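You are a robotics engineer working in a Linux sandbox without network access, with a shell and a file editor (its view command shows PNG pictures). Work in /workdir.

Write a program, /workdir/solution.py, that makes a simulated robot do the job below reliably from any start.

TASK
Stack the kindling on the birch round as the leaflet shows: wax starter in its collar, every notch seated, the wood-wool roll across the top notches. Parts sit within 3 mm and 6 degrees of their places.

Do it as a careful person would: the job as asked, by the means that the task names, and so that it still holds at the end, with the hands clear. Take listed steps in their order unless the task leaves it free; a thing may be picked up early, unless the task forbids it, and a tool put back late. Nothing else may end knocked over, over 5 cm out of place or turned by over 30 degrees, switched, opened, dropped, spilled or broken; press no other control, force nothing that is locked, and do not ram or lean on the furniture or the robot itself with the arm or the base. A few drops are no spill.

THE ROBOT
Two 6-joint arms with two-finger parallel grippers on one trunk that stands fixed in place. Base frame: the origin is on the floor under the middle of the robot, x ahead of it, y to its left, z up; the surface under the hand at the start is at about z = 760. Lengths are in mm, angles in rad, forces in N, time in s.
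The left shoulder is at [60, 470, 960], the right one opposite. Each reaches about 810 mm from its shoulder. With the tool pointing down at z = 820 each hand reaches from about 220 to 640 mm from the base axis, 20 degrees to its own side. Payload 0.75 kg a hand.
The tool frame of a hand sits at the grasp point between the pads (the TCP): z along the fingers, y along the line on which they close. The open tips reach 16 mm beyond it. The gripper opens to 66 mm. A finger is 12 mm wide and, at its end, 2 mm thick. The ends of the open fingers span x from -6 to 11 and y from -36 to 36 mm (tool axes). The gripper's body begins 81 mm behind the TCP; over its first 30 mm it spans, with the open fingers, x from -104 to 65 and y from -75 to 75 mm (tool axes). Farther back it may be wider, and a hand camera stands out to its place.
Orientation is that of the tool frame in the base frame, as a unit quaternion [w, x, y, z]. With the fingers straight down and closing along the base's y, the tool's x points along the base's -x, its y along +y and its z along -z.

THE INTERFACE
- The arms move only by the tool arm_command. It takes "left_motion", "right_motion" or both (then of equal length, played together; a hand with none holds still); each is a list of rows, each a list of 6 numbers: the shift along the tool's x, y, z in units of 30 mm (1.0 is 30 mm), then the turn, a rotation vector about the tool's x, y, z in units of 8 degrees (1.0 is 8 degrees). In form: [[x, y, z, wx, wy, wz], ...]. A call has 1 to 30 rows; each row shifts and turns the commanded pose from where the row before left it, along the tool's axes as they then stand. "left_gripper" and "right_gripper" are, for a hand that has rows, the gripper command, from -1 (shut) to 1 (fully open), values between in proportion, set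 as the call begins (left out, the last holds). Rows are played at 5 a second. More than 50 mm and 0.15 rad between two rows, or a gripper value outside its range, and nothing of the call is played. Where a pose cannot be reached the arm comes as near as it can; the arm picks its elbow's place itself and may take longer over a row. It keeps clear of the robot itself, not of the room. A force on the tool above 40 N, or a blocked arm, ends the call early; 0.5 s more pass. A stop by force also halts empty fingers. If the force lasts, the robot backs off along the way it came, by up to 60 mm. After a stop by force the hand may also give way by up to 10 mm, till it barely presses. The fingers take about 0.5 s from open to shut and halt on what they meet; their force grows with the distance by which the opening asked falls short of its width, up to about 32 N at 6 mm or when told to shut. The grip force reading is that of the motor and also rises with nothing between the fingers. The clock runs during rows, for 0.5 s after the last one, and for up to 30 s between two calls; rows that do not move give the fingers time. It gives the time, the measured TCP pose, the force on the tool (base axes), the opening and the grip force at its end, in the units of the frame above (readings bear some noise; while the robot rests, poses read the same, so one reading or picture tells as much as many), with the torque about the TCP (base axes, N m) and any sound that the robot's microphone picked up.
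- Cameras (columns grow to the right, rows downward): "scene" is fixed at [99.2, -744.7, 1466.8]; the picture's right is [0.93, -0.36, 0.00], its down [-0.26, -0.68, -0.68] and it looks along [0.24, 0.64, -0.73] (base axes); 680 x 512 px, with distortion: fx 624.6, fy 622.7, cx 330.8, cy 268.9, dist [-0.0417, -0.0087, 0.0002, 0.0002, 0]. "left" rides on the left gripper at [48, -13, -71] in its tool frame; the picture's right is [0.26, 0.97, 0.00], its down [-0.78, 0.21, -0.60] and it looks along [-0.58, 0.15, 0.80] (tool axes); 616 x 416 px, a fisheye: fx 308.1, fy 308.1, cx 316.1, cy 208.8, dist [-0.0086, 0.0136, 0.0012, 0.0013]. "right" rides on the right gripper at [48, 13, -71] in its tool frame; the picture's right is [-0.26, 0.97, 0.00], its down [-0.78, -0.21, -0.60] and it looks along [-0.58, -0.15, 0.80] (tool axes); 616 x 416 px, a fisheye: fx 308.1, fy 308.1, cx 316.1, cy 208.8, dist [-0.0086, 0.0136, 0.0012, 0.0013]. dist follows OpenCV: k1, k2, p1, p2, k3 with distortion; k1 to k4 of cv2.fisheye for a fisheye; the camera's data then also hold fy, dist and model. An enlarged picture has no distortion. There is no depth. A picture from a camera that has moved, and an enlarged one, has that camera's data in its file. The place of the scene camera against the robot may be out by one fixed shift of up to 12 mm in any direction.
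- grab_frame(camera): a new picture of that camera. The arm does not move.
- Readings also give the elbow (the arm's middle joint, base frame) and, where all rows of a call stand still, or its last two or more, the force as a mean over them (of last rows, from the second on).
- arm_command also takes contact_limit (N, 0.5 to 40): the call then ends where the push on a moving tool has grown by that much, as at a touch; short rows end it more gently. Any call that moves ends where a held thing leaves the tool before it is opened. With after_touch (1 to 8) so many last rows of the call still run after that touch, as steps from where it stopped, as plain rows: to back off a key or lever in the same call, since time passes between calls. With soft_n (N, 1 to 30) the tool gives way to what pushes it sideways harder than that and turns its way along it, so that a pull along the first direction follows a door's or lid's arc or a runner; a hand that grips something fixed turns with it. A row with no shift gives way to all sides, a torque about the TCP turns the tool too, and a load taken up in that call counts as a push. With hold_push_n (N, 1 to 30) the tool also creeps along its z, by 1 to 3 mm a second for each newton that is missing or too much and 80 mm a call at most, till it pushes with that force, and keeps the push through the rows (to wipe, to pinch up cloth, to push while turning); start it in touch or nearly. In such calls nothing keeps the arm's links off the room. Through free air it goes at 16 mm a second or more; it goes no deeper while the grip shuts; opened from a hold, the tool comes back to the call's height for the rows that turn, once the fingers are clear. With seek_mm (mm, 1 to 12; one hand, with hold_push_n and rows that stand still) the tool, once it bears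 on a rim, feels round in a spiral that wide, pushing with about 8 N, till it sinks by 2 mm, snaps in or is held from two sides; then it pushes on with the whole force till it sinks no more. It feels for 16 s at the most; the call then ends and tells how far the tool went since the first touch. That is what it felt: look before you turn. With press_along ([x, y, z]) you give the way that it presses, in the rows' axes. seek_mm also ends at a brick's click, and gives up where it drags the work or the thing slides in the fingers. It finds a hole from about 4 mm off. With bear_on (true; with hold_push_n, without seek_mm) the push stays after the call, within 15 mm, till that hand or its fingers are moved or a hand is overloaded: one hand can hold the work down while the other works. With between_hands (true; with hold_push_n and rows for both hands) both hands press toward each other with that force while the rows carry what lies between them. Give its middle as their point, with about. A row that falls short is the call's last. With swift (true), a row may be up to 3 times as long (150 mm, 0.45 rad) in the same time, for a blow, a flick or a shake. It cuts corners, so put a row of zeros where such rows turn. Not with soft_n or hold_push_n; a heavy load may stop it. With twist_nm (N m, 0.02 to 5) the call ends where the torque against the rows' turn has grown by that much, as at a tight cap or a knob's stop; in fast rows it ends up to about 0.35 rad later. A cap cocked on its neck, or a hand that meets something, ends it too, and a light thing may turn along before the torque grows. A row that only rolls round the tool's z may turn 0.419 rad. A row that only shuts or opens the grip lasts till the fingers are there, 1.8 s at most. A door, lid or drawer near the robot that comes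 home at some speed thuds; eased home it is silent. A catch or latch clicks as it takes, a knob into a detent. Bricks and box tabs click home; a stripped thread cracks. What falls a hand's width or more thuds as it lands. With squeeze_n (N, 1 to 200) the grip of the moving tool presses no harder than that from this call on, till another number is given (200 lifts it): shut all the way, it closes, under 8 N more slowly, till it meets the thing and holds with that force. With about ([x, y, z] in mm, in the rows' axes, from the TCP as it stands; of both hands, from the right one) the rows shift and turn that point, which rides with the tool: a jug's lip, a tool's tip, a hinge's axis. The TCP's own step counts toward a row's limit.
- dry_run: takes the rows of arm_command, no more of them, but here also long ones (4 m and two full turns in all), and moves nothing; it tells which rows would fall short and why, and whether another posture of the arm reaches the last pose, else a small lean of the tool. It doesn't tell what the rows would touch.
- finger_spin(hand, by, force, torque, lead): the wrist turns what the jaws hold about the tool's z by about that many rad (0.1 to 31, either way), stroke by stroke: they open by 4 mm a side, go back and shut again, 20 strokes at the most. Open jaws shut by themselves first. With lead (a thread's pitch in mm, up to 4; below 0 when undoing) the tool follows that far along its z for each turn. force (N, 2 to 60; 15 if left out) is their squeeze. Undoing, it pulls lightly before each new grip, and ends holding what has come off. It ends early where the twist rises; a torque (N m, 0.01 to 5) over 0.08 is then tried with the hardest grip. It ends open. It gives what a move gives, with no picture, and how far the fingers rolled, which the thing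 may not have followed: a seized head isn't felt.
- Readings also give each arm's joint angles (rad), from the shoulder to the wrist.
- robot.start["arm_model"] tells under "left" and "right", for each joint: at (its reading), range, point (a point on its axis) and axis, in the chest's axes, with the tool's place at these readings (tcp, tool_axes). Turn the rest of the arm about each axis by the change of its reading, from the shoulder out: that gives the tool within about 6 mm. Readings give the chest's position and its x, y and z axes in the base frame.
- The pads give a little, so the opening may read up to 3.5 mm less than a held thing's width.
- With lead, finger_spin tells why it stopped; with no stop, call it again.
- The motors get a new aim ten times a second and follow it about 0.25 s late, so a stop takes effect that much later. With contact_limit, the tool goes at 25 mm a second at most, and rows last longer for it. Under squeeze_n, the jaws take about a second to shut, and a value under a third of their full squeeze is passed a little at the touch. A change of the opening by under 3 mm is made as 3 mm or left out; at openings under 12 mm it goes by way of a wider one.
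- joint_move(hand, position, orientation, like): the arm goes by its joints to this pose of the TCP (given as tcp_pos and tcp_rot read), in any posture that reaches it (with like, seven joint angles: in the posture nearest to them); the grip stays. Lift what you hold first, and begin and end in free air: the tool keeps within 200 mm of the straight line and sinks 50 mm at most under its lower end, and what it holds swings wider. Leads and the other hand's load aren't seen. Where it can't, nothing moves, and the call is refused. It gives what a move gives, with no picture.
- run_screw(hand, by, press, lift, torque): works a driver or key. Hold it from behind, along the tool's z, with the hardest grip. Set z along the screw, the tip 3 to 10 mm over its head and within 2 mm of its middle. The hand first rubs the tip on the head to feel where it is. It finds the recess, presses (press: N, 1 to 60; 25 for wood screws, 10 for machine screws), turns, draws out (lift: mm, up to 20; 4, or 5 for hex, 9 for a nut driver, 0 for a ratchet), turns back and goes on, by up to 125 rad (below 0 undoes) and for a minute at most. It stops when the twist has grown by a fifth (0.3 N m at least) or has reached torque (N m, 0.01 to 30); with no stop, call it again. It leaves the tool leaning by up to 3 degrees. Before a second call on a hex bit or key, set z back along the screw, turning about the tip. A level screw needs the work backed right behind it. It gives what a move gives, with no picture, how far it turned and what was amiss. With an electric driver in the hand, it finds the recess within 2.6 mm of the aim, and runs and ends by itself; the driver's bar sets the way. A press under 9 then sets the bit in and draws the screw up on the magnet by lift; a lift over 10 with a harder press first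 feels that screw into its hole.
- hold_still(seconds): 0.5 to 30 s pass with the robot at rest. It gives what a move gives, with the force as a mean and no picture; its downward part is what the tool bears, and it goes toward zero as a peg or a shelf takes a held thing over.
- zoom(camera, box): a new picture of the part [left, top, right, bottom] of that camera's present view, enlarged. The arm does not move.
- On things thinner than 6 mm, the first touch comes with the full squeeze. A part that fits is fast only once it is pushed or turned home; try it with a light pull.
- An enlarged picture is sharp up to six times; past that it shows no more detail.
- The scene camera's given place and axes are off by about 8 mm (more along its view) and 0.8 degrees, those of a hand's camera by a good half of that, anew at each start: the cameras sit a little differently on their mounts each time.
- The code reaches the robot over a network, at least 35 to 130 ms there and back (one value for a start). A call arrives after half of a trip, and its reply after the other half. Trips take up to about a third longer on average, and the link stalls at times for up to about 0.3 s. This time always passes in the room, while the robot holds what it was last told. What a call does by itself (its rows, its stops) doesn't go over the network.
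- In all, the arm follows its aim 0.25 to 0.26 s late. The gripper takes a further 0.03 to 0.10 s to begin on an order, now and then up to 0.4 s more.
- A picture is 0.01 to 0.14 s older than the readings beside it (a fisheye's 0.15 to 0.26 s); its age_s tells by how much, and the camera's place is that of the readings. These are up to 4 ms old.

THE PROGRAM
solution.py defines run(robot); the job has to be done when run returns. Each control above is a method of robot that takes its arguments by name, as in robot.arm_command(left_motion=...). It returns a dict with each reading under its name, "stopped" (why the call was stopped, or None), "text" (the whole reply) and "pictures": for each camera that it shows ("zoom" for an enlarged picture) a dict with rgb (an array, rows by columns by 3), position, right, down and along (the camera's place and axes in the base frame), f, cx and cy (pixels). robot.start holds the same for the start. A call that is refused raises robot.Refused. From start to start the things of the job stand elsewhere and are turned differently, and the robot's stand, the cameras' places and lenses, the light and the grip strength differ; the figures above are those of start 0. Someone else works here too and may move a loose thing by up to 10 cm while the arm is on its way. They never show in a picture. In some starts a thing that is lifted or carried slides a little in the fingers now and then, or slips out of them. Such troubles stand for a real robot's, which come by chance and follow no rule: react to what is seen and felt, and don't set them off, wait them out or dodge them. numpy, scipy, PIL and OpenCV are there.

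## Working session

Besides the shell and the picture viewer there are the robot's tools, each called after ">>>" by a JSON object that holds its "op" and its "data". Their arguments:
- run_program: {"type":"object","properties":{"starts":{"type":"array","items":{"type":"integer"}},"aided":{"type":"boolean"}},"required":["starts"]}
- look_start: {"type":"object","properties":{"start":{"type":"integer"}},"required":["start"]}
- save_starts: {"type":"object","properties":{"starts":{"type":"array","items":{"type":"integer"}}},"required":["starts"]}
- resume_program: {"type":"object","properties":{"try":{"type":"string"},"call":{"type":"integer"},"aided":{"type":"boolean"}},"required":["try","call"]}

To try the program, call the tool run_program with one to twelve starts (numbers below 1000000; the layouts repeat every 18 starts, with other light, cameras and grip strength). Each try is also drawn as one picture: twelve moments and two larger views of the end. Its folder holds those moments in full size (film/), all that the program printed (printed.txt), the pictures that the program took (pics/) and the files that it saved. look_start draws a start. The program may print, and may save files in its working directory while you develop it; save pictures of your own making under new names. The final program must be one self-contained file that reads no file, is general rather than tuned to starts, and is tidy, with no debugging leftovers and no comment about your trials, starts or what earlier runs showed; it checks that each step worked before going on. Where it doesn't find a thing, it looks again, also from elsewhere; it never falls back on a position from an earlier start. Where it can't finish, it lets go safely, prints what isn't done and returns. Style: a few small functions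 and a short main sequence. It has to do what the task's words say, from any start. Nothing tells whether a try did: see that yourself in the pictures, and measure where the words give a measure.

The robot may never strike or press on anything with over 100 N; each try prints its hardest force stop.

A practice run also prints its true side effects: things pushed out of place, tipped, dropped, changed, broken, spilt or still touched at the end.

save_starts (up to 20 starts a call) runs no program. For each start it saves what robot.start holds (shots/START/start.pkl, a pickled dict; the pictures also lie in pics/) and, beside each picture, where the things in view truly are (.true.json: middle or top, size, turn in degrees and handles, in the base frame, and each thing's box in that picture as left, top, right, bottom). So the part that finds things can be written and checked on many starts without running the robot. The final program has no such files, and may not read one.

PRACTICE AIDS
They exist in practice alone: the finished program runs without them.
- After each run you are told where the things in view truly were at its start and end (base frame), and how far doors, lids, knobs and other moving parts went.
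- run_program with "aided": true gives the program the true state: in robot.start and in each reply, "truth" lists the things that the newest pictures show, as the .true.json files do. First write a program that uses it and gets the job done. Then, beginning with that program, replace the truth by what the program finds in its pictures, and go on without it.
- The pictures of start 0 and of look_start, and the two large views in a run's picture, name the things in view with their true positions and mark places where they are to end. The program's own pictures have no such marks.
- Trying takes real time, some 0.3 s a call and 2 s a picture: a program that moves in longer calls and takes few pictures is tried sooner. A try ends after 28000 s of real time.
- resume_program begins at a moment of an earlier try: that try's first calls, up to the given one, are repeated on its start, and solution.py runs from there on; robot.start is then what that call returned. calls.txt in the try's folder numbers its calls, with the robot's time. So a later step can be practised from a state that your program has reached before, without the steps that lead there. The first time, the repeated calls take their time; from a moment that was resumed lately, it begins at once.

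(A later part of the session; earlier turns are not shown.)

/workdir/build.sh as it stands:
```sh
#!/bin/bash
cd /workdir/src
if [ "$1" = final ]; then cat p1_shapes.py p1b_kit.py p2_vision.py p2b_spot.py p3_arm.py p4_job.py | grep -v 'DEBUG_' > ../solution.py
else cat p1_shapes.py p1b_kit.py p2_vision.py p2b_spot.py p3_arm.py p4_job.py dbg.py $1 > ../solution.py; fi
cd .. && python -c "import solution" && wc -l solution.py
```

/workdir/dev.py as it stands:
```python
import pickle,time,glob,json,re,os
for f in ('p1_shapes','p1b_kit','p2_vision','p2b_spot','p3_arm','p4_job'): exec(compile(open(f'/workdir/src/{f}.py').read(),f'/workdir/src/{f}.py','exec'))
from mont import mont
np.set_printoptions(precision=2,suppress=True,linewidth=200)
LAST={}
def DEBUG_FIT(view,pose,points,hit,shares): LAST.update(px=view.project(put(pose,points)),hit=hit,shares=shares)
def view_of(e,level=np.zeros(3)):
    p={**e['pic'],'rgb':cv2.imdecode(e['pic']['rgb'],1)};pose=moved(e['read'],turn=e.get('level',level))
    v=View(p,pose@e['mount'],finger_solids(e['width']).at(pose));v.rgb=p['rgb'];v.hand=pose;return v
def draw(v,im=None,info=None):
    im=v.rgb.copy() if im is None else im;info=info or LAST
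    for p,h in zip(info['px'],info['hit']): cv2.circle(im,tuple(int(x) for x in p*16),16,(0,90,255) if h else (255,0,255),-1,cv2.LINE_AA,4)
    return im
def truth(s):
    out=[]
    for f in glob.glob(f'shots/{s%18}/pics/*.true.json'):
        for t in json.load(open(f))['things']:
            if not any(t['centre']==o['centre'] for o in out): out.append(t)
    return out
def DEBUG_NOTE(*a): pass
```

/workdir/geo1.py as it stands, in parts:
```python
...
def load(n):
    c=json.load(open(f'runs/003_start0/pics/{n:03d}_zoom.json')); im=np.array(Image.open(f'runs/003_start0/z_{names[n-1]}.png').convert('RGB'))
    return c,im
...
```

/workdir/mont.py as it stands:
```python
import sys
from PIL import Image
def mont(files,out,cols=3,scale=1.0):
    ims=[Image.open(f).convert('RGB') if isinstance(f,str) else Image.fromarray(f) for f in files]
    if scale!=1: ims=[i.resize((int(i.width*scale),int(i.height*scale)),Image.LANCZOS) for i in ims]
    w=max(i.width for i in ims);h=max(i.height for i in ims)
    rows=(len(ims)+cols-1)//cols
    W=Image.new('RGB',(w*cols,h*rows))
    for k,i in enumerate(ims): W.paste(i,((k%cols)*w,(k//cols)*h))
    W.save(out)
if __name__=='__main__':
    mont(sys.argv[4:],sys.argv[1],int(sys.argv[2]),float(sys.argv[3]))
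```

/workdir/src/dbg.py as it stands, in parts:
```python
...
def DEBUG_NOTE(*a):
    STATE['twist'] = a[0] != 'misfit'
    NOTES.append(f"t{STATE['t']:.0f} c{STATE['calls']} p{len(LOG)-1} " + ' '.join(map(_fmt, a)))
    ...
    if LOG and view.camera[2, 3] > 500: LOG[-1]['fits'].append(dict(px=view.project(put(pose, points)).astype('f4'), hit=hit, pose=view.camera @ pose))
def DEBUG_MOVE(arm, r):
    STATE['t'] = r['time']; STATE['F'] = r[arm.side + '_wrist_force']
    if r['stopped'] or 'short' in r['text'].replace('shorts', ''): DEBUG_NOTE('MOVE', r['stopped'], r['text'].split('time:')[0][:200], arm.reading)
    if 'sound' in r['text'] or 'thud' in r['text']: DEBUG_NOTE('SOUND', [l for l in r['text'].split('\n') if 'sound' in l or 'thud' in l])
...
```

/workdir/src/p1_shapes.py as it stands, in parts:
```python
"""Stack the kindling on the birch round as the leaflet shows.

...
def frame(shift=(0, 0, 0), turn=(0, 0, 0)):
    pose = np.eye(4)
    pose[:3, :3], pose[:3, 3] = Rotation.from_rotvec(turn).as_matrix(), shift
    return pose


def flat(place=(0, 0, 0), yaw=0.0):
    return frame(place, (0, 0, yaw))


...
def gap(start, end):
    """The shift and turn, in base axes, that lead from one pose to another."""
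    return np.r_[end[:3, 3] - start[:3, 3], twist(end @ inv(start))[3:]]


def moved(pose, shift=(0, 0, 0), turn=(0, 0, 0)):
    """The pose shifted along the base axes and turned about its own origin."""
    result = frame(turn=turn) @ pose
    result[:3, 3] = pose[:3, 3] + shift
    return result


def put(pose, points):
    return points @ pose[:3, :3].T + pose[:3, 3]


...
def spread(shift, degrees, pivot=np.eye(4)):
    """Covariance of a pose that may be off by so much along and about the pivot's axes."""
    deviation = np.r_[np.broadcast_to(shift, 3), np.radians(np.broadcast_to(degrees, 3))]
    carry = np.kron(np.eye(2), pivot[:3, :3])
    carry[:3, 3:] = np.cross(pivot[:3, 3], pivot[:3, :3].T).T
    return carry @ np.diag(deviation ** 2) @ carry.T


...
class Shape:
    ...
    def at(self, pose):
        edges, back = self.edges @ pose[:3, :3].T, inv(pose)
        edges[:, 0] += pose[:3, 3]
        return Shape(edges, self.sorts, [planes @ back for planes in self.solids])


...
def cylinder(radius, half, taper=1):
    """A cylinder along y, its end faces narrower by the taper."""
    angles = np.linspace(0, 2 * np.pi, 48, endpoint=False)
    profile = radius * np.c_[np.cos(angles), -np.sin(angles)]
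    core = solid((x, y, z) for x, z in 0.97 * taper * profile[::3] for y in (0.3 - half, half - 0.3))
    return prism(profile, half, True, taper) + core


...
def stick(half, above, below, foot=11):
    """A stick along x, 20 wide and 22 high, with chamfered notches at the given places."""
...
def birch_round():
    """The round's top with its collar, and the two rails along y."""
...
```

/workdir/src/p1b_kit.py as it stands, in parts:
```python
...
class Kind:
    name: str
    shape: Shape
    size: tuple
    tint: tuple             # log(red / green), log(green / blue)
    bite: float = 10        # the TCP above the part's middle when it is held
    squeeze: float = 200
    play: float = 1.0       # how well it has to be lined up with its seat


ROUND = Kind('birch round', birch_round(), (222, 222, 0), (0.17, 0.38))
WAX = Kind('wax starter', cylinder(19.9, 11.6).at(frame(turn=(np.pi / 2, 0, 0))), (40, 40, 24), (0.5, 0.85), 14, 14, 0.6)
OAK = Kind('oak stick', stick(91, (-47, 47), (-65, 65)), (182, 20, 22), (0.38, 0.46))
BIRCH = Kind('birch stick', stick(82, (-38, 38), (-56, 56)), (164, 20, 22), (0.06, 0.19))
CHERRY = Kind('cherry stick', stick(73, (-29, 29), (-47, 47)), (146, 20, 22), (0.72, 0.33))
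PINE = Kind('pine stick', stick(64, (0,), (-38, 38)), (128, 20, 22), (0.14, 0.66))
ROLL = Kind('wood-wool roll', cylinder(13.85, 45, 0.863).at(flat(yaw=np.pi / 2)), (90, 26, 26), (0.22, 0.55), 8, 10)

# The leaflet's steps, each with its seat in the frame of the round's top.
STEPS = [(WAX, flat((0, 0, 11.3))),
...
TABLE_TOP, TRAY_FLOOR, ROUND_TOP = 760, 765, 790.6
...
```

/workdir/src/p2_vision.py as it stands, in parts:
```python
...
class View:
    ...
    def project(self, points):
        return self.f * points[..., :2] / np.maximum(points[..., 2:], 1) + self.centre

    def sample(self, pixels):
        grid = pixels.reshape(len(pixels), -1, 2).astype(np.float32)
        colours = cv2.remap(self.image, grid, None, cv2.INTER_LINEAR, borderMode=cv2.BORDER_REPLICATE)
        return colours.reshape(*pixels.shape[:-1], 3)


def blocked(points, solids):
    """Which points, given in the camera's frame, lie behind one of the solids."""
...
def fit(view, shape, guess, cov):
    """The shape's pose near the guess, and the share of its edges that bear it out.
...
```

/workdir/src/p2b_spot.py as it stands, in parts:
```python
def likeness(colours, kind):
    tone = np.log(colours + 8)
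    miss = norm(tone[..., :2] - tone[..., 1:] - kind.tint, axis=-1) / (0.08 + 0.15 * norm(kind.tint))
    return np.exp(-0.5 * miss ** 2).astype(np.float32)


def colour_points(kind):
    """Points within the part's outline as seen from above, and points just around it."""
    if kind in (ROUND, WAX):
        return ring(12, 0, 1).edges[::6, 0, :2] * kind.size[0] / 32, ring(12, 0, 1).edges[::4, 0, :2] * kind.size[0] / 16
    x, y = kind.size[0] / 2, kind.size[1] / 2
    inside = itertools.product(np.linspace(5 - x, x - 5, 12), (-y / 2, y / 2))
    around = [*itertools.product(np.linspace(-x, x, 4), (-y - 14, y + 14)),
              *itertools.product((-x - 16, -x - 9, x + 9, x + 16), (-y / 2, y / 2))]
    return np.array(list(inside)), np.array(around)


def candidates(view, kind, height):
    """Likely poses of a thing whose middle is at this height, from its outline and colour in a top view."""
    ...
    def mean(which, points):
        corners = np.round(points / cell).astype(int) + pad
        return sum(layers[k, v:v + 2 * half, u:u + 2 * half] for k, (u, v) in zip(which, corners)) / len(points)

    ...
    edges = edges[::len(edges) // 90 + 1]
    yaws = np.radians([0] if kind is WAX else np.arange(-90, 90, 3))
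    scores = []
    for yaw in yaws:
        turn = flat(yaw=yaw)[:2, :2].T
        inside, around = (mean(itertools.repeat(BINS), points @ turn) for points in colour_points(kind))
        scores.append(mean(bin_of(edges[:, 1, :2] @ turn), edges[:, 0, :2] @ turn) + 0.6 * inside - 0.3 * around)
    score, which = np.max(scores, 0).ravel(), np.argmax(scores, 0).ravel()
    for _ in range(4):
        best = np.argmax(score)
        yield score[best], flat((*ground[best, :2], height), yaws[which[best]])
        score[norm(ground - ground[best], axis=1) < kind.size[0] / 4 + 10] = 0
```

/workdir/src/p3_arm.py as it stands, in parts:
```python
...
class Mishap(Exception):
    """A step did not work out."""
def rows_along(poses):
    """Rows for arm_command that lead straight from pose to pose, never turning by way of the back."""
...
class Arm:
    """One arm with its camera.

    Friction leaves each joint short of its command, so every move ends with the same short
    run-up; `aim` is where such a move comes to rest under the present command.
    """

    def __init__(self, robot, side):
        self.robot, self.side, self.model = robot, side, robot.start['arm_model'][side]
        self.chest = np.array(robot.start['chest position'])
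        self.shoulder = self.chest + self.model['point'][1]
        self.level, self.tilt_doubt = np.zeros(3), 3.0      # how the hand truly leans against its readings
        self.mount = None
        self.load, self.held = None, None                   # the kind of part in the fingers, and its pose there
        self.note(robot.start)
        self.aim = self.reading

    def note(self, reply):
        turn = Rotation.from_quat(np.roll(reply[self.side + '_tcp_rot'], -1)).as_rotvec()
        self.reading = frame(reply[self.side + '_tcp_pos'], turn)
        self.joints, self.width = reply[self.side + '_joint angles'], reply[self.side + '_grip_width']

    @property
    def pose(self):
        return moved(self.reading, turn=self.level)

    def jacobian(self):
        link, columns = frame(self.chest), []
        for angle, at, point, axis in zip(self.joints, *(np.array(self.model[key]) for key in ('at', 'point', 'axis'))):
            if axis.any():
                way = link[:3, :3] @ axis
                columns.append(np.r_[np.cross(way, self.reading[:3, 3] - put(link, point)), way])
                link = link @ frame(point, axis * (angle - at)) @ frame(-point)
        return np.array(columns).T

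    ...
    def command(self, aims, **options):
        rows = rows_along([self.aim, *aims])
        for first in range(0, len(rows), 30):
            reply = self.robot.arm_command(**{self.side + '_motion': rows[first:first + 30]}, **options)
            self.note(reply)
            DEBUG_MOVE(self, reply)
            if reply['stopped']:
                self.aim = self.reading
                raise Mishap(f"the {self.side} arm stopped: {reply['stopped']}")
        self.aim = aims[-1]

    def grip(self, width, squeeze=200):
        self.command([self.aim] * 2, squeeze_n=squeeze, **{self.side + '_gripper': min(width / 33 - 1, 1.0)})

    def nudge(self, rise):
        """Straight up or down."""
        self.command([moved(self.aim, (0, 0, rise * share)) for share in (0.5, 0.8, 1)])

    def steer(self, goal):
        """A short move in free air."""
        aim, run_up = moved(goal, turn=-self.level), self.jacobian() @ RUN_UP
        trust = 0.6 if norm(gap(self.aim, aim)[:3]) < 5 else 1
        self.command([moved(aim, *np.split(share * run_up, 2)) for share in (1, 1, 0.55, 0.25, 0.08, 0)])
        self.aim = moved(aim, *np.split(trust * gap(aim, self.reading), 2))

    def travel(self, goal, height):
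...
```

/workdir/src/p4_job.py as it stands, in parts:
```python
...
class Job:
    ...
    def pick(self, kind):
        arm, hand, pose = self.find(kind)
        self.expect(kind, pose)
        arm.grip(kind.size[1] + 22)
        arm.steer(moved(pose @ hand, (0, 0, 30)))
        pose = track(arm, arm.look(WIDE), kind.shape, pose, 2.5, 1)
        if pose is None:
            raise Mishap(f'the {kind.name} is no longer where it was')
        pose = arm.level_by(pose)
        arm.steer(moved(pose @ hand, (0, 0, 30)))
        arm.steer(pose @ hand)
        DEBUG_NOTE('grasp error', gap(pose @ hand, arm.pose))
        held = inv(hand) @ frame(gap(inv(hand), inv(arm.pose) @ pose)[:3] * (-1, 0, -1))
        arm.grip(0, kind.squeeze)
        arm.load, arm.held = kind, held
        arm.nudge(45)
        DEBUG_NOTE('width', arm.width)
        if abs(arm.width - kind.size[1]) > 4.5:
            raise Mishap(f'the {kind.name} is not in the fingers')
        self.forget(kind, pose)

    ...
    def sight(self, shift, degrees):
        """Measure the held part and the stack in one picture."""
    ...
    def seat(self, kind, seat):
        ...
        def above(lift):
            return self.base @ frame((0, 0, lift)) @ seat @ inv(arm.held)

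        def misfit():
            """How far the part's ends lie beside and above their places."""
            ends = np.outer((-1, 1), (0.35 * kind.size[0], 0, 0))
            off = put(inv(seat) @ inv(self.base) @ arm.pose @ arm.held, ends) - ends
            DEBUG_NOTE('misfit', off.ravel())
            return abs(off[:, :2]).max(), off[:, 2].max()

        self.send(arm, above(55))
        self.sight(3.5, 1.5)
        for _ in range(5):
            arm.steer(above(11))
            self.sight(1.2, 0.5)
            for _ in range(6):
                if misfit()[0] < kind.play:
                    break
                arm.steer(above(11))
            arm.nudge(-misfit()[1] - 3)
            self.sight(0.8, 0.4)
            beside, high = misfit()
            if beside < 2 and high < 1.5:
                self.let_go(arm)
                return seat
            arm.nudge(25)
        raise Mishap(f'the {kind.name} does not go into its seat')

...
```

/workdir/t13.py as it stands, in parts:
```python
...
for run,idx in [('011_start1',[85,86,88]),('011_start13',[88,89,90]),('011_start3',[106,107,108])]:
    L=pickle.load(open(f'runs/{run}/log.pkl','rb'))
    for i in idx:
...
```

View /workdir/pics/m1.png

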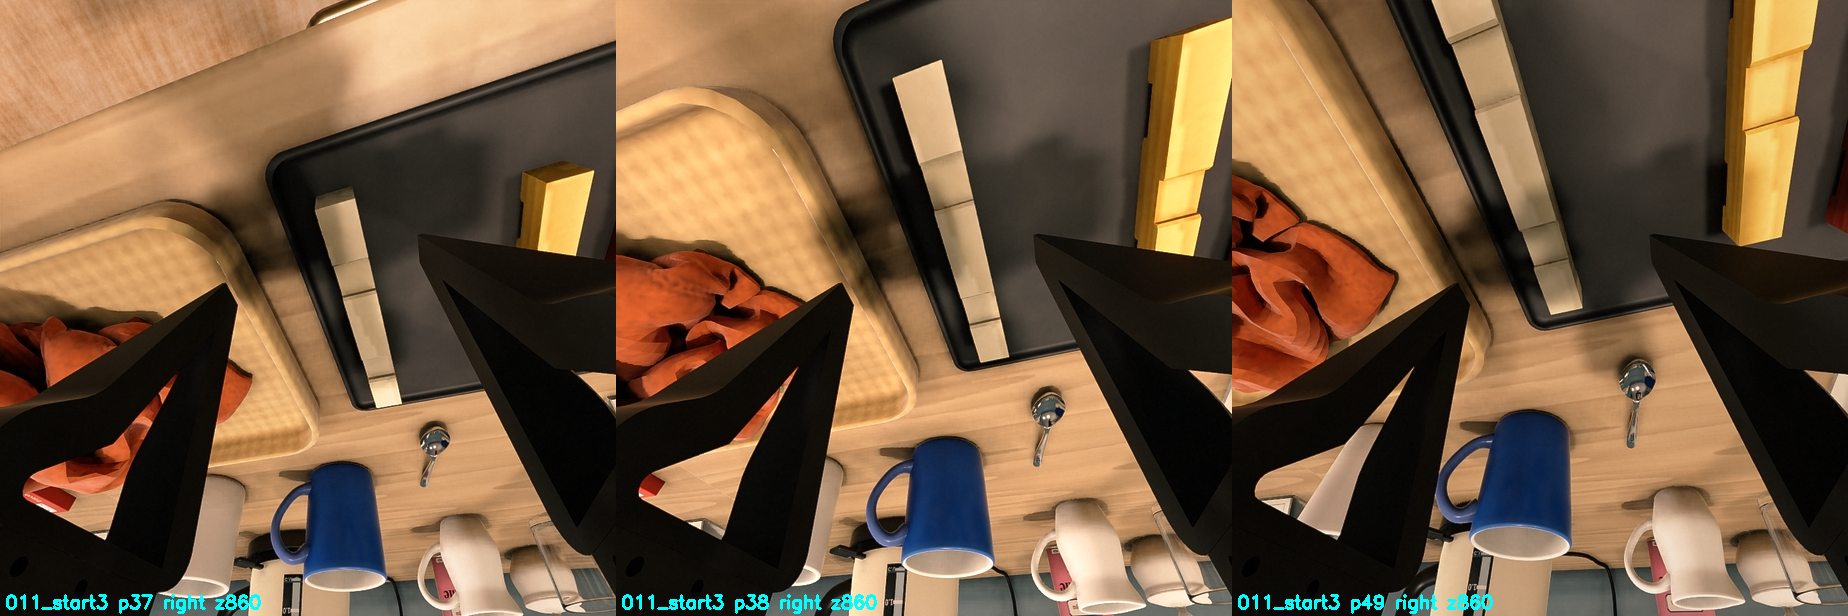

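```bash
cd /workdir && cat > mkset.py <<'EOF'
"""test set: views with empty hand, with each visible part's pose (truth refined by fit)"""
from dev import *
import sys
K={'birch round':ROUND,'wax starter':WAX,'notched oak stick':OAK,'notched birch stick':BIRCH,'notched cherry stick':CHERRY,'notched pine stick':PINE,'wood-wool roll':ROLL}
for run in sys.argv[1:]:
    L=pickle.load(open(f'runs/{run}/log.pkl','rb'));out=[]
    for i,e in enumerate(L):
        if e['width']<60 or not e['truth']: continue
        v=view_of(e);parts=[]
        for t in e['truth']:
            k=K.get(t['name'])
            if k is None or (k is not ROUND and 795<t['centre'][2]<900 and t['centre'][0]>200) or t['tilt']>3: continue
            c=np.array(t['centre'],float);yaw=np.radians(t['yaw']+(90 if k in(ROUND,ROLL) else 0))
            if k is ROUND:
                c[2]=ROUND_TOP
                if i>7: continue
            g=flat(c,yaw);s=put(inv(v.camera)@g,np.outer(np.linspace(-.5,.5,9),(k.size[0],0,0)));px=v.project(s)
            vis=((px>0).all(1)&(px<v.size).all(1)&~blocked(s,v.hidden.at(inv(v.camera)).solids)).mean()
            if vis<.8 or norm(s[4])>420: continue
            p,sh=fit(v,k.shape,g,spread(6,2,inv(g)@v.hand)+spread(.5,.5))
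            parts.append(dict(kind=k.name,pose=p if sh>.75 else g,share=sh,vis=vis,dist=norm(s[4])))
        out.append((i,{k:e[k] for k in('pic','read','level','mount','width','side')},parts))
    pickle.dump(out,open(f'sets/{run}.pkl','wb'));print(run,len(out),sum(len(o[2]) for o in out),sum(p['share']>.75 for o in out for p in o[2]))
EOF
mkdir -p sets && time python mkset.py 011_start0 011_start1 011_start3 011_start13 && cat > t15.py <<'EOF'
from dev import *
KK={k.name:k for k in(ROUND,WAX,OAK,BIRCH,CHERRY,PINE,ROLL)}
from collections import defaultdict
for f in sorted(glob.glob('sets/*.pkl')):
    R=defaultdict(list)
    for i,e,parts in pickle.load(open(f,'rb')):
        v=view_of(e)
        for p in parts:
            if p['share']<.75: continue
            k=KK[p['kind']];pts=colour_points(k)[0];s=put(inv(v.camera)@p['pose'],np.c_[pts,np.full(len(pts),.45*k.size[2])]);px=v.project(s)
            ok=(px>0).all(1)&(px<v.size).all(1)&~blocked(s,v.hidden.at(inv(v.camera)).solids)
            c=v.sample(px[ok][:,None])[:,0];t=np.log(c+8);R[e['side'],k.name].append(np.r_[np.median(t[:,:2]-t[:,1:],0),np.median(c.max(1))])
    for side in('left','right'):
        print(f[5:-4],side[0],' | '.join('%s %.2f %.2f %.0f-%.0f'%(n[:7],*np.median(R[side,n],0)[:2],np.min(R[side,n],0)[2],np.max(R[side,n],0)[2]) for n in KK if R[side,n]))
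EOF
python t15.py
```

```text
011_start0 9 25 24
011_start1 27 55 54
011_start3 40 58 56
011_start13 36 61 59
011_start0 l wax sta 0.35 0.71 221-254 | oak sti 0.33 0.47 178-178 | birch s 0.04 0.19 236-255 | cherry  0.61 0.34 185-242 | pine st 0.11 0.60 239-254
011_start0 r birch r 0.15 0.41 235-250 | wax sta 0.44 0.84 236-255 | oak sti 0.32 0.44 170-189 | birch s 0.08 0.27 245-245 | pine st 0.04 0.56 254-255 | wood-wo 0.16 0.57 216-254
011_start1 l birch r 0.20 0.38 249-251 | wax sta 0.58 0.91 156-254 | oak sti 0.41 0.47 124-167 | birch s 0.10 0.24 243-254 | cherry  0.76 0.36 153-237 | pine st 0.22 0.76 215-254 | wood-wo 0.22 0.54 240-252
011_start1 r oak sti 0.37 0.44 104-164 | birch s 0.10 0.22 184-239 | cherry  0.71 0.34 136-216 | pine st 0.25 0.74 152-249 | wood-wo 0.22 0.51 216-216
011_start13 l birch r 0.25 0.40 231-250 | wax sta 0.54 0.84 165-255 | oak sti 0.41 0.50 139-174 | birch s 0.02 0.18 246-255 | cherry  0.75 0.36 155-231 | pine st 0.21 0.71 243-255 | wood-wo 0.18 0.53 239-254
011_start13 r oak sti 0.40 0.46 119-127 | birch s 0.05 0.18 200-255 | cherry  0.66 0.29 205-209 | pine st 0.31 0.84 208-255 | wood-wo 0.13 0.42 249-254
011_start3 l birch r 0.18 0.40 223-247 | wax sta 0.53 0.94 146-249 | oak sti 0.36 0.47 129-173 | birch s 0.02 0.19 216-255 | cherry  0.72 0.37 142-231 | pine st 0.20 0.72 211-247
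011_start3 r oak sti 0.42 0.50 117-178 | birch s 0.18 0.28 181-252 | cherry  0.74 0.37 165-227 | pine st 0.26 0.77 212-255 | wood-wo 0.29 0.58 218-251
real	0m32.705s
user	0m31.937s
sys	0m0.614s
```

```bash
cd /workdir && cat > ed.py <<'EOF'
def sub(f,a,b,n=1):
    f='/workdir/src/'+f;s=open(f).read(); assert a in s,(f,a); open(f,'w').write(s.replace(a,b,n))
def between(f,a,b,new):
    f='/workdir/src/'+f;s=open(f).read(); i=s.index(a); j=s.index(b,i) if b else len(s); open(f,'w').write(s[:i]+new+s[j:])
EOF
python - <<'EOF'
from ed import *
between('p1b_kit.py','    tint: tuple',"# The leaflet's",'''    colour: tuple           # log(red / green), log(green / blue), least brightness
    bite: float = 10        # the TCP above the part's middle when it is held
    squeeze: float = 200


ROUND = Kind('birch round', birch_round(), (222, 222, 0), (0.19, 0.40, 150))
WAX = Kind('wax starter', cylinder(19.9, 11.6).at(frame(turn=(np.pi / 2, 0, 0))), (40, 40, 24), (0.5, 0.86, 150), 14, 14)
OAK = Kind('oak stick', stick(91, (-47, 47), (-65, 65)), (182, 20, 22), (0.38, 0.47, 110))
BIRCH = Kind('birch stick', stick(82, (-38, 38), (-56, 56)), (164, 20, 22), (0.09, 0.22, 170))
CHERRY = Kind('cherry stick', stick(73, (-29, 29), (-47, 47)), (146, 20, 22), (0.71, 0.35, 130))
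PINE = Kind('pine stick', stick(64, (0,), (-38, 38)), (128, 20, 22), (0.19, 0.71, 170))
ROLL = Kind('wood-wool roll', cylinder(13.85, 45, 0.863).at(flat(yaw=np.pi / 2)), (90, 26, 26), (0.21, 0.53, 170), 8, 10)

''')
between('p2b_spot.py','    tone = np.log','def colour_points','''    tone, (*tint, bright) = np.log(colours + 8), kind.colour
    miss = norm(tone[..., :2] - tone[..., 1:] - tint, axis=-1) / (0.11 + 0.13 * norm(tint))
    return (np.exp(-0.5 * miss ** 2) * np.minimum(colours.max(-1) / bright, 1) ** 3).astype(np.float32)


''')
between('p2b_spot.py','    for _ in range(4):',None,'''    for _ in range(5):
        best = np.argmax(score)
        pose = flat((*ground[best, :2], height), yaws[which[best]])
        yield score[best], pose
        score[(abs(put(inv(pose), ground)[:, :2]) < np.divide(kind.size[:2], 4) + 8).all(1)] = 0
''')
sub('p3_arm.py','''    Friction leaves each joint short of its command, so every move ends with the same short
    run-up; `aim` is where such a move comes to rest under the present command.
''','''    Friction leaves each joint short of its command, so every exact move ends with the same
    short run-up; `lag` leads from the commanded pose to where such a move comes to rest.
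''')
sub('p3_arm.py','''        self.aim = self.reading

''','''        self.order, self.lag = self.reading, np.zeros(6)

''')
sub('p3_arm.py','''    def jacobian(self):''','''    @property
    def aim(self):
        return moved(self.order, *np.split(self.lag, 2))

    def jacobian(self):''')
between('p3_arm.py','        rows = rows_along([self.aim','    def grip','''        orders = [moved(aim, *np.split(-self.lag, 2)) for aim in aims]
        rows = rows_along([self.order, *orders])
        for first in range(0, len(rows), 30):
            reply = self.robot.arm_command(**{self.side + '_motion': rows[first:first + 30]}, **options)
            self.note(reply)
            DEBUG_MOVE(self, reply, options)
            if reply['stopped']:
                self.order, self.lag = self.reading, np.zeros(6)
                raise Mishap(f"the {self.side} arm {reply['stopped']}")
        self.order = orders[-1]

''')
sub('p3_arm.py','''        self.aim = moved(aim, *np.split(trust * gap(aim, self.reading), 2))
''','''        self.lag = self.lag + trust * gap(aim, self.reading)

    def feel_in(self):
        """Feel round under a light push till the load drops into its hole."""
        self.command([self.aim] * 2, hold_push_n=6, seek_mm=4, press_along=(-self.pose[2, :3]).tolist())
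        self.order = moved(self.order, gap(self.aim, self.reading)[:3])
''')
sub('p4_job.py','''        arm.steer(moved(pose @ hand, (0, 0, 30)))
        arm.steer(pose @ hand)
''','''        arm.steer(moved(pose @ hand, (0, 0, 25)))
        arm.nudge(gap(arm.pose, pose @ hand)[2])
''')
between('p4_job.py',"                if misfit()[0] < kind.play:","            if beside < 2",'''                if misfit()[0] < 0.9:
                    break
                arm.steer(above(11))
            arm.nudge(-misfit()[1] - (1 if kind is ROLL else 2.5))
            self.sight(0.8, 0.4)
            if kind is WAX and misfit()[1] > 1.5:
                arm.feel_in()
                self.sight(1.2, 0.5)
            beside, high = misfit()
''')
sub('dbg.py',"def DEBUG_MOVE(arm, r):\n","def DEBUG_MOVE(arm, r, options):\n    if 'seek_mm' in options: DEBUG_NOTE('SEEK', r['stopped'], r['text'][:330].replace('\\n', ' / '))\n")
sub('dbg.py',"r['text'].split('time:')[0][:200]","[l[:200] for l in r['text'].split('\\n') if 'short' in l]")
EOF
./build.sh; cat > t16.py <<'EOF'
from dev import *
import sys
KK={k.name:k for k in(ROUND,WAX,OAK,BIRCH,CHERRY,PINE,ROLL)}
from multiprocessing import Pool
def job(f):
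    R=[]
    for i,e,parts in pickle.load(open(f,'rb')):
        v=view_of(e)
        for p in parts:
            if p['dist']>330: continue
            k=KK[p['kind']];h=ROUND_TOP if k is ROUND else (833 if p['pose'][2,3]>820 else 765)+k.size[2]/2
            c=list(candidates(v,k,h));ok=[j for j,(s,q) in enumerate(c) if (abs((inv(p['pose'])@q)[:2,3])<(22,12+8*(k is ROUND))).all()]
            R.append((f[5:-4],i,k.name,ok[0] if ok else 9,round(float(c[ok[0]][0]),2) if ok else 0,round(float(max(s for j,(s,q) in enumerate(c) if j not in ok)),2),round(p['dist']),round(p['vis'],1)))
    return R
R=sum(Pool(2).map(job,sorted(glob.glob('sets/*.pkl'))),[])
for n in KK:
    r=[x for x in R if x[2]==n];print(n,len(r),np.bincount([x[3] for x in r],minlength=10)[[0,1,2,3,4,9]],'true',np.percentile([x[4] for x in r if x[4]],[0,20,50]),'false',np.percentile([x[5] for x in r],[50,90,100]))
for x in R:
    if x[3]>1: print(x)
EOF
export OMP_NUM_THREADS=1; time python t16.py
```

```text
886 solution.py
birch round 8 [8 0 0 0 0 0] true [0.98 1.   1.02] false [0.72 0.79 0.8 ]
wax starter 21 [21  0  0  0  0  0] true [1.   1.09 1.21] false [0.84 0.93 0.96]
oak stick 16 [16  0  0  0  0  0] true [0.99 1.   1.16] false [0.84 0.92 0.97]
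birch stick 31 [30  0  0  0  0  1] true [0.9  1.04 1.12] false [0.85 0.9  1.16]
cherry stick 29 [28  0  0  0  0  1] true [0.97 1.09 1.15] false [0.85 0.92 1.26]
pine stick 39 [39  0  0  0  0  0] true [0.82 0.98 1.07] false [0.77 0.83 0.87]
wood-wool roll 15 [15  0  0  0  0  0] true [1.06 1.21 1.24] false [1.05 1.17 1.29]
('011_start1', 0, 'birch stick', 9, 0, 1.16, 313, np.float64(1.0))
('011_start3', 55, 'cherry stick', 9, 0, 1.26, 311, np.float64(1.0))
real	0m26.285s
user	0m44.517s
sys	0m0.427s
```

>>> {"op": "run_program", "data": {"starts": [0,2,4,5,6,11], "aided": true}}

```text
start 0: the program ran to its end; ended at 587 s after 215 calls; force stops 0; side effects: wax starter is still touched; picture: runs/013_start0/film.png
truly, at the start (base frame, mm): birch round middle [388.0, -73.0, 784.0], turned -94.0 degrees; notched oak stick middle [373.0, 317.0, 776.0], turned 177.0 degrees; notched oak stick middle [370.0, -415.0, 776.0], turned -180.0 degrees; notched birch stick middle [370.0, -468.0, 776.0], turned -180.0 degrees; notched birch stick middle [368.0, 211.0, 776.0], turned 177.0 degrees; notched cherry stick middle [371.0, 264.0, 776.0], turned 177.0 degrees; notched cherry stick middle [370.0, -309.0, 776.0], turned -180.0 degrees; notched pine stick middle [370.0, -362.0, 776.0], turned -180.0 degrees; notched pine stick middle [366.0, 158.0, 776.0], turned 177.0 degrees; wax starter middle [333.0, 103.0, 777.0], turned 87.0 degrees; wood-wool roll middle [370.0, -254.0, 779.0], turned 90.0 degrees; green kindling tray middle [368.0, 209.0, 765.0], turned -93.0 degrees; black kindling tray middle [370.0, -360.0, 765.0], turned -90.0 degrees; kindling leaflet middle [648.0, -92.0, 893.0], turned -85.0 degrees; teaspoon middle [590.0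, -440.0, 767.0], turned 170.0 degrees
truly, at the end (base frame, mm): birch round middle [368.0, -95.0, 784.0], turned -99.0 degrees; notched oak stick middle [373.0, 317.0, 776.0], turned 177.0 degrees; notched oak stick middle [370.0, -415.0, 776.0], turned -180.0 degrees; notched birch stick middle [370.0, -468.0, 776.0], turned -180.0 degrees; notched birch stick middle [368.0, 211.0, 776.0], turned 177.0 degrees; notched cherry stick middle [371.0, 264.0, 776.0], turned 177.0 degrees; notched cherry stick middle [370.0, -309.0, 776.0], turned -180.0 degrees; notched pine stick middle [370.0, -362.0, 776.0], turned -180.0 degrees; notched pine stick middle [366.0, 158.0, 776.0], turned 177.0 degrees; wax starter middle [323.0, -420.0, 978.0], turned 32.0 degrees; wood-wool roll middle [370.0, -254.0, 779.0], turned 90.0 degrees; black kindling tray middle [370.0, -360.0, 765.0], turned -90.0 degrees; green shorts middle [393.0, 528.0, 792.0], its own corners (two of the hem, then the upper outer ends) [[400.0, 573.0, 768.0], [394.0, 470.0, 767.0], [382.0, 479.0, 793.0], [348.0, 481.0, 767.0]], the middle of its top edge [403.0, 440.0, 803.0], 27% lying open; flat shorts basket middle [380.0, 515.0, 775.0], turned 90.0 degrees; orange t-shirt middle [366.0, -676.0, 803.0], its own corners (two of the hem, then the upper outer ends) [[409.0, -595.0, 768.0], [436.0, -762.0, 778.0], [383.0, -740.0, 767.0], [366.0, -641.0, 767.0]], the middle of its top edge [308.0, -763.0, 773.0], 19% lying open; green kindling tray middle [368.0, 209.0, 765.0], turned -93.0 degrees
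truly, parts that move: remote power key slides from 0 (shut) to 2 (open) mm: -0 at the start, -0 to -0 on the way, -0 at the end; left table drawer slides from 0 (shut) to 330 (open) mm: 0 at the start, 0 to 0 on the way, 0 at the end
Not finished: the wax starter does not go into its seat.
real 777 s steps 1 mishaps 4

start 2: the program ran to its end; ended at 494 s after 302 calls; force stops 0; side effects: none; picture: runs/013_start2/film.png
truly, at the start (base frame, mm): birch round middle [411.0, 117.0, 784.0], turned -87.0 degrees; notched oak stick middle [368.0, 513.0, 776.0], turned 176.0 degrees; notched oak stick middle [364.0, -218.0, 776.0], turned -178.0 degrees; notched birch stick middle [366.0, -271.0, 776.0], turned -178.0 degrees; notched birch stick middle [360.0, 407.0, 776.0], turned 176.0 degrees; notched cherry stick middle [364.0, 460.0, 776.0], turned 176.0 degrees; notched cherry stick middle [361.0, -112.0, 776.0], turned -178.0 degrees; notched pine stick middle [362.0, -165.0, 776.0], turned -178.0 degrees; notched pine stick middle [356.0, 355.0, 776.0], turned 176.0 degrees; wax starter middle [322.0, 301.0, 777.0], turned 86.0 degrees; wood-wool roll middle [359.0, -57.0, 779.0], turned 92.0 degrees; black kindling tray middle [362.0, -163.0, 765.0], turned -88.0 degrees; remote power key middle [550.0, 472.0, 784.0], slid to -0.0 (shut 0.0, open 2.0); green kindling tray middle [360.0, 405.0, 765.0], turned -94.0 degrees; remote louder key middle [584.0, 470.0, 784.0], slid to -0.0 (shut 0.0, open 2.0); remote channel key middle [584.0, 490.0, 784.0], slid to -0.0 (shut 0.0, open 2.0)
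truly, at the end (base frame, mm): birch round middle [411.0, 117.0, 784.0], turned -87.0 degrees; notched oak stick middle [415.0, 61.0, 811.0], turned -177.0 degrees; notched oak stick middle [409.0, 173.0, 811.0], turned 3.0 degrees; notched birch stick middle [459.0, 118.0, 825.0], turned -87.0 degrees; notched birch stick middle [365.0, 114.0, 825.0], turned 93.0 degrees; notched cherry stick middle [411.0, 154.0, 839.0], turned -177.0 degrees; notched cherry stick middle [414.0, 78.0, 839.0], turned 3.0 degrees; notched pine stick middle [441.0, 118.0, 853.0], turned -87.0 degrees; notched pine stick middle [383.0, 116.0, 853.0], turned 93.0 degrees; wax starter middle [410.0, 117.0, 802.0], turned 76.0 degrees; wood-wool roll middle [414.0, 117.0, 873.0], turned 93.0 degrees; orange t-shirt middle [366.0, -476.0, 803.0], its own corners (two of the hem, then the upper outer ends) [[409.0, -395.0, 768.0], [436.0, -562.0, 778.0], [383.0, -540.0, 767.0], [366.0, -441.0, 767.0]], the middle of its top edge [308.0, -563.0, 773.0], 19% lying open; green kindling tray middle [360.0, 405.0, 765.0], turned -94.0 degrees; flat t-shirt basket middle [380.0, -465.0, 775.0], turned 90.0 degrees; remote power key middle [550.0, 472.0, 784.0], slid to -0.0 (shut 0.0, open 2.0); remote louder key middle [584.0, 470.0, 784.0], slid to -0.0 (shut 0.0, open 2.0)
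truly, parts that move: remote power key slides from 0 (shut) to 2 (open) mm: -0 at the start, -0 to -0 on the way, -0 at the end; remote louder key slides from 0 (shut) to 2 (open) mm: -0 at the start, -0 to -0 on the way, -0 at the end; remote channel key slides from 0 (shut) to 2 (open) mm: -0 at the start, -0 to -0 on the way, -0 at the end; left table drawer slides from 0 (shut) to 330 (open) mm: 0 at the start, 0 to 0 on the way, 0 at the end
real 537 s steps 10 mishaps 0

start 4: the program ran to its end; ended at 499 s after 318 calls; force stops 0; side effects: none; picture: runs/013_start4/film.png
truly, at the start (base frame, mm): birch round middle [388.0, 121.0, 784.0], turned -91.0 degrees; notched oak stick middle [370.0, 518.0, 776.0], turned -180.0 degrees; notched oak stick middle [352.0, -211.0, 776.0], turned 177.0 degrees; notched birch stick middle [349.0, -264.0, 776.0], turned 177.0 degrees; notched birch stick middle [370.0, 412.0, 776.0], turned -180.0 degrees; notched cherry stick middle [370.0, 465.0, 776.0], turned -180.0 degrees; notched cherry stick middle [357.0, -106.0, 776.0], turned 177.0 degrees; notched pine stick middle [355.0, -159.0, 776.0], turned 177.0 degrees; notched pine stick middle [370.0, 359.0, 776.0], turned -180.0 degrees; wax starter middle [340.0, 303.0, 777.0], turned 90.0 degrees; wood-wool roll middle [360.0, -51.0, 779.0], turned 87.0 degrees; black kindling tray middle [355.0, -157.0, 765.0], turned -93.0 degrees; green kindling tray middle [370.0, 410.0, 765.0], turned -90.0 degrees; kindling leaflet middle [632.0, 153.0, 893.0], turned -92.0 degrees; television remote middle [619.0, 480.0, 772.0], turned 180.0 degrees; teaspoon middle [590.0, -240.0, 767.0], turned 170.0 degrees
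truly, at the end (base frame, mm): birch round middle [388.0, 121.0, 784.0], turned -91.0 degrees; notched oak stick middle [390.0, 177.0, 811.0], turned 179.0 degrees; notched oak stick middle [387.0, 65.0, 811.0], turned -1.0 degrees; notched birch stick middle [342.0, 122.0, 825.0], turned -92.0 degrees; notched birch stick middle [436.0, 120.0, 825.0], turned 89.0 degrees; notched cherry stick middle [390.0, 160.0, 839.0], turned 179.0 degrees; notched cherry stick middle [387.0, 84.0, 839.0], turned -1.0 degrees; notched pine stick middle [418.0, 122.0, 853.0], turned -91.0 degrees; notched pine stick middle [360.0, 123.0, 853.0], turned 89.0 degrees; wax starter middle [388.0, 122.0, 802.0], turned 76.0 degrees; wood-wool roll middle [389.0, 123.0, 873.0], turned 89.0 degrees; orange t-shirt middle [366.0, -476.0, 803.0], its own corners (two of the hem, then the upper outer ends) [[409.0, -395.0, 768.0], [435.0, -563.0, 778.0], [382.0, -541.0, 767.0], [365.0, -441.0, 767.0]], the middle of its top edge [308.0, -564.0, 773.0], 19% lying open; green kindling tray middle [370.0, 410.0, 765.0], turned -90.0 degrees; flat t-shirt basket middle [380.0, -465.0, 775.0], turned 90.0 degrees; black kindling tray middle [356.0, -151.0, 765.0], turned -92.0 degrees; left table drawer middle [410.0, 500.0, 650.0], slid to 0.0 (shut 0.0, open 330.0)
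truly, parts that move: left table drawer slides from 0 (shut) to 330 (open) mm: 0 at the start, 0 to 0 on the way, 0 at the end; remote power key slides from 0 (shut) to 2 (open) mm: -0 at the start, -0 to -0 on the way, -0 at the end; remote quieter key slides from 0 (shut) to 2 (open) mm: -0 at the start, -0 to -0 on the way, -0 at the end; right table drawer slides from 0 (shut) to 330 (open) mm: 0 at the start, 0 to 0 on the way, 0 at the end; remote louder key slides from 0 (shut) to 2 (open) mm: -0 at the start, -0 to -0 on the way, -0 at the end
real 538 s steps 10 mishaps 2

start 5: the program ran to its end; ended at 448 s after 295 calls; force stops 0; side effects: none; picture: runs/013_start5/film.png
truly, at the start (base frame, mm): birch round middle [390.0, 223.0, 784.0], turned -97.0 degrees; notched oak stick middle [370.0, 618.0, 776.0], turned -180.0 degrees; notched oak stick middle [370.0, -115.0, 776.0], turned -180.0 degrees; notched birch stick middle [370.0, -168.0, 776.0], turned -180.0 degrees; notched birch stick middle [370.0, 512.0, 776.0], turned -180.0 degrees; notched cherry stick middle [370.0, 565.0, 776.0], turned -180.0 degrees; notched cherry stick middle [370.0, -9.0, 776.0], turned 180.0 degrees; notched pine stick middle [370.0, -62.0, 776.0], turned -180.0 degrees; notched pine stick middle [370.0, 459.0, 776.0], turned -180.0 degrees; wax starter middle [340.0, 403.0, 777.0], turned 90.0 degrees; wood-wool roll middle [370.0, 46.0, 779.0], turned 90.0 degrees; black kindling tray middle [370.0, -60.0, 765.0], turned -90.0 degrees; green kindling tray middle [370.0, 510.0, 765.0], turned -90.0 degrees; right table drawer middle [410.0, -100.0, 650.0], slid to 0.0 (shut 0.0, open 330.0); remote power key middle [550.0,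 572.0, 784.0], slid to -0.0 (shut 0.0, open 2.0); teaspoon middle [590.0, -140.0, 767.0], turned 170.0 degrees
truly, at the end (base frame, mm): birch round middle [390.0, 222.0, 784.0], turned -97.0 degrees; notched oak stick middle [398.0, 278.0, 811.0], turned 173.0 degrees; notched oak stick middle [384.0, 167.0, 811.0], turned -7.0 degrees; notched birch stick middle [438.0, 217.0, 825.0], turned -97.0 degrees; notched birch stick middle [345.0, 229.0, 825.0], turned 83.0 degrees; notched cherry stick middle [387.0, 185.0, 839.0], turned 173.0 degrees; notched cherry stick middle [396.0, 260.0, 839.0], turned 173.0 degrees; notched pine stick middle [363.0, 227.0, 853.0], turned -97.0 degrees; notched pine stick middle [420.0, 219.0, 853.0], turned 83.0 degrees; wax starter middle [391.0, 223.0, 802.0], turned 66.0 degrees; wood-wool roll middle [392.0, 223.0, 873.0], turned 83.0 degrees; orange t-shirt middle [366.0, -376.0, 803.0], its own corners (two of the hem, then the upper outer ends) [[409.0, -295.0, 768.0], [435.0, -463.0, 778.0], [382.0, -441.0, 767.0], [365.0, -341.0, 767.0]], the middle of its top edge [308.0, -464.0, 773.0], 19% lying open; flat t-shirt basket middle [380.0, -365.0, 775.0], turned 90.0 degrees; green kindling tray middle [370.0, 510.0, 765.0], turned -90.0 degrees; mug middle [600.0, -420.0, 807.0], turned -70.0 degrees; remote power key middle [550.0, 572.0, 784.0], slid to -0.0 (shut 0.0, open 2.0)
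truly, parts that move: right table drawer slides from 0 (shut) to 330 (open) mm: 0 at the start, 0 to 0 on the way, 0 at the end; remote power key slides from 0 (shut) to 2 (open) mm: -0 at the start, -0 to -0 on the way, -0 at the end; remote louder key slides from 0 (shut) to 2 (open) mm: -0 at the start, -0 to -0 on the way, -0 at the end; left table drawer slides from 0 (shut) to 330 (open) mm: 0 at the start, 0 to 0 on the way, 0 at the end; remote channel key slides from 0 (shut) to 2 (open) mm: -0 at the start, -0 to -0 on the way, -0 at the end
real 463 s steps 10 mishaps 2

start 6: the program ran to its end; ended at 438 s after 278 calls; force stops 0; side effects: none; picture: runs/013_start6/film.png
truly, at the start (base frame, mm): birch round middle [395.0, 237.0, 784.0], turned -88.0 degrees; notched oak stick middle [370.0, 618.0, 776.0], turned -180.0 degrees; notched oak stick middle [366.0, -107.0, 776.0], turned -176.0 degrees; notched birch stick middle [369.0, -160.0, 776.0], turned -176.0 degrees; notched birch stick middle [370.0, 512.0, 776.0], turned -180.0 degrees; notched cherry stick middle [370.0, 565.0, 776.0], turned -180.0 degrees; notched cherry stick middle [359.0, -1.0, 776.0], turned -176.0 degrees; notched pine stick middle [362.0, -54.0, 776.0], turned -176.0 degrees; notched pine stick middle [370.0, 459.0, 776.0], turned -180.0 degrees; wax starter middle [340.0, 403.0, 777.0], turned 90.0 degrees; wood-wool roll middle [356.0, 54.0, 779.0], turned 94.0 degrees; black kindling tray middle [362.0, -52.0, 765.0], turned -86.0 degrees; green kindling tray middle [370.0, 510.0, 765.0], turned -90.0 degrees; right table drawer middle [410.0, -100.0, 650.0], slid to 0.0 (shut 0.0, open 330.0); teaspoon middle [590.0, -140.0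, 767.0], turned 170.0 degrees; kindling leaflet middle [662.0, 261.0, 893.0], turned -92.0 degrees
truly, at the end (base frame, mm): birch round middle [395.0, 237.0, 784.0], turned -88.0 degrees; notched oak stick middle [394.0, 293.0, 811.0], turned -178.0 degrees; notched oak stick middle [397.0, 181.0, 811.0], turned 2.0 degrees; notched birch stick middle [443.0, 239.0, 825.0], turned -88.0 degrees; notched birch stick middle [349.0, 236.0, 825.0], turned 92.0 degrees; notched cherry stick middle [398.0, 199.0, 839.0], turned -178.0 degrees; notched cherry stick middle [395.0, 276.0, 839.0], turned -178.0 degrees; notched pine stick middle [368.0, 236.0, 853.0], turned -88.0 degrees; notched pine stick middle [426.0, 238.0, 853.0], turned 92.0 degrees; wax starter middle [395.0, 238.0, 802.0], turned 68.0 degrees; wood-wool roll middle [397.0, 236.0, 873.0], turned 92.0 degrees; orange t-shirt middle [366.0, -376.0, 803.0], its own corners (two of the hem, then the upper outer ends) [[409.0, -295.0, 768.0], [435.0, -463.0, 778.0], [382.0, -441.0, 767.0], [365.0, -341.0, 767.0]], the middle of its top edge [308.0, -464.0, 773.0], 19% lying open; flat t-shirt basket middle [380.0, -365.0, 775.0], turned 90.0 degrees; green kindling tray middle [370.0, 510.0, 765.0], turned -90.0 degrees; mug middle [600.0, -420.0, 807.0], turned -70.0 degrees; remote power key middle [550.0, 572.0, 784.0], slid to -0.0 (shut 0.0, open 2.0)
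truly, parts that move: right table drawer slides from 0 (shut) to 330 (open) mm: 0 at the start, 0 to 0 on the way, 0 at the end; remote power key slides from 0 (shut) to 2 (open) mm: -0 at the start, -0 to -0 on the way, -0 at the end; remote louder key slides from 0 (shut) to 2 (open) mm: -0 at the start, -0 to -0 on the way, -0 at the end; left table drawer slides from 0 (shut) to 330 (open) mm: 0 at the start, 0 to 0 on the way, 0 at the end; remote channel key slides from 0 (shut) to 2 (open) mm: -0 at the start, -0 to -0 on the way, -0 at the end
real 466 s steps 10 mishaps 0

start 11: the program ran to its end; ended at 545 s after 202 calls; force stops 0; side effects: wax starter is still touched; picture: runs/013_start11/film.png
truly, at the start (base frame, mm): birch round middle [427.0, -118.0, 784.0], turned -86.0 degrees; notched oak stick middle [420.0, 268.0, 776.0], turned -180.0 degrees; notched oak stick middle [424.0, -468.0, 776.0], turned -178.0 degrees; notched birch stick middle [425.0, -521.0, 776.0], turned -178.0 degrees; notched birch stick middle [420.0, 162.0, 776.0], turned -180.0 degrees; notched cherry stick middle [420.0, 215.0, 776.0], turned -180.0 degrees; notched cherry stick middle [420.0, -362.0, 776.0], turned -178.0 degrees; notched pine stick middle [422.0, -415.0, 776.0], turned -178.0 degrees; notched pine stick middle [420.0, 109.0, 776.0], turned -180.0 degrees; wax starter middle [390.0, 53.0, 777.0], turned 90.0 degrees; wood-wool roll middle [418.0, -307.0, 779.0], turned 92.0 degrees; green kindling tray middle [420.0, 160.0, 765.0], turned -90.0 degrees; black kindling tray middle [422.0, -413.0, 765.0], turned -88.0 degrees; kindling leaflet middle [687.0, -81.0, 893.0], turned -98.0 degrees; remote power key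 middle [600.0, 222.0, 784.0], slid to -0.0 (shut 0.0, open 2.0); right table drawer middle [460.0, -450.0, 650.0], slid to 0.0 (shut 0.0, open 330.0)
truly, at the end (base frame, mm): birch round middle [399.0, -173.0, 784.0], turned -89.0 degrees; notched oak stick middle [420.0, 268.0, 776.0], turned -180.0 degrees; notched oak stick middle [425.0, -483.0, 776.0], turned -177.0 degrees; notched birch stick middle [427.0, -536.0, 776.0], turned -177.0 degrees; notched birch stick middle [420.0, 162.0, 776.0], turned -180.0 degrees; notched cherry stick middle [420.0, 215.0, 776.0], turned -180.0 degrees; notched cherry stick middle [419.0, -377.0, 776.0], turned -177.0 degrees; notched pine stick middle [422.0, -430.0, 776.0], turned -177.0 degrees; notched pine stick middle [420.0, 109.0, 776.0], turned -180.0 degrees; wax starter middle [343.0, -442.0, 972.0], turned 36.0 degrees; wood-wool roll middle [416.0, -318.0, 779.0], turned 93.0 degrees; black kindling tray middle [422.0, -428.0, 765.0], turned -87.0 degrees; green shorts middle [443.0, 478.0, 792.0], its own corners (two of the hem, then the upper outer ends) [[450.0, 522.0, 768.0], [444.0, 419.0, 767.0], [432.0, 429.0, 793.0], [398.0, 430.0, 767.0]], the middle of its top edge [453.0, 390.0, 803.0], 27% lying open; flat shorts basket middle [430.0, 465.0, 775.0], turned 90.0 degrees; orange t-shirt middle [416.0, -726.0, 803.0], its own corners (two of the hem, then the upper outer ends) [[459.0, -645.0, 768.0], [485.0, -813.0, 778.0], [432.0, -791.0, 767.0], [415.0, -691.0, 767.0]], the middle of its top edge [358.0, -814.0, 773.0], 19% lying open; right table drawer middle [460.0, -450.0, 650.0], slid to 0.0 (shut 0.0, open 330.0)
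truly, parts that move: remote power key slides from 0 (shut) to 2 (open) mm: -0 at the start, -0 to -0 on the way, -0 at the end; right table drawer slides from 0 (shut) to 330 (open) mm: 0 at the start, 0 to 0 on the way, 0 at the end; left table drawer slides from 0 (shut) to 330 (open) mm: 0 at the start, 0 to 0 on the way, 0 at the end
Not finished: the wax starter does not go into its seat.
real 716 s steps 1 mishaps 4
```

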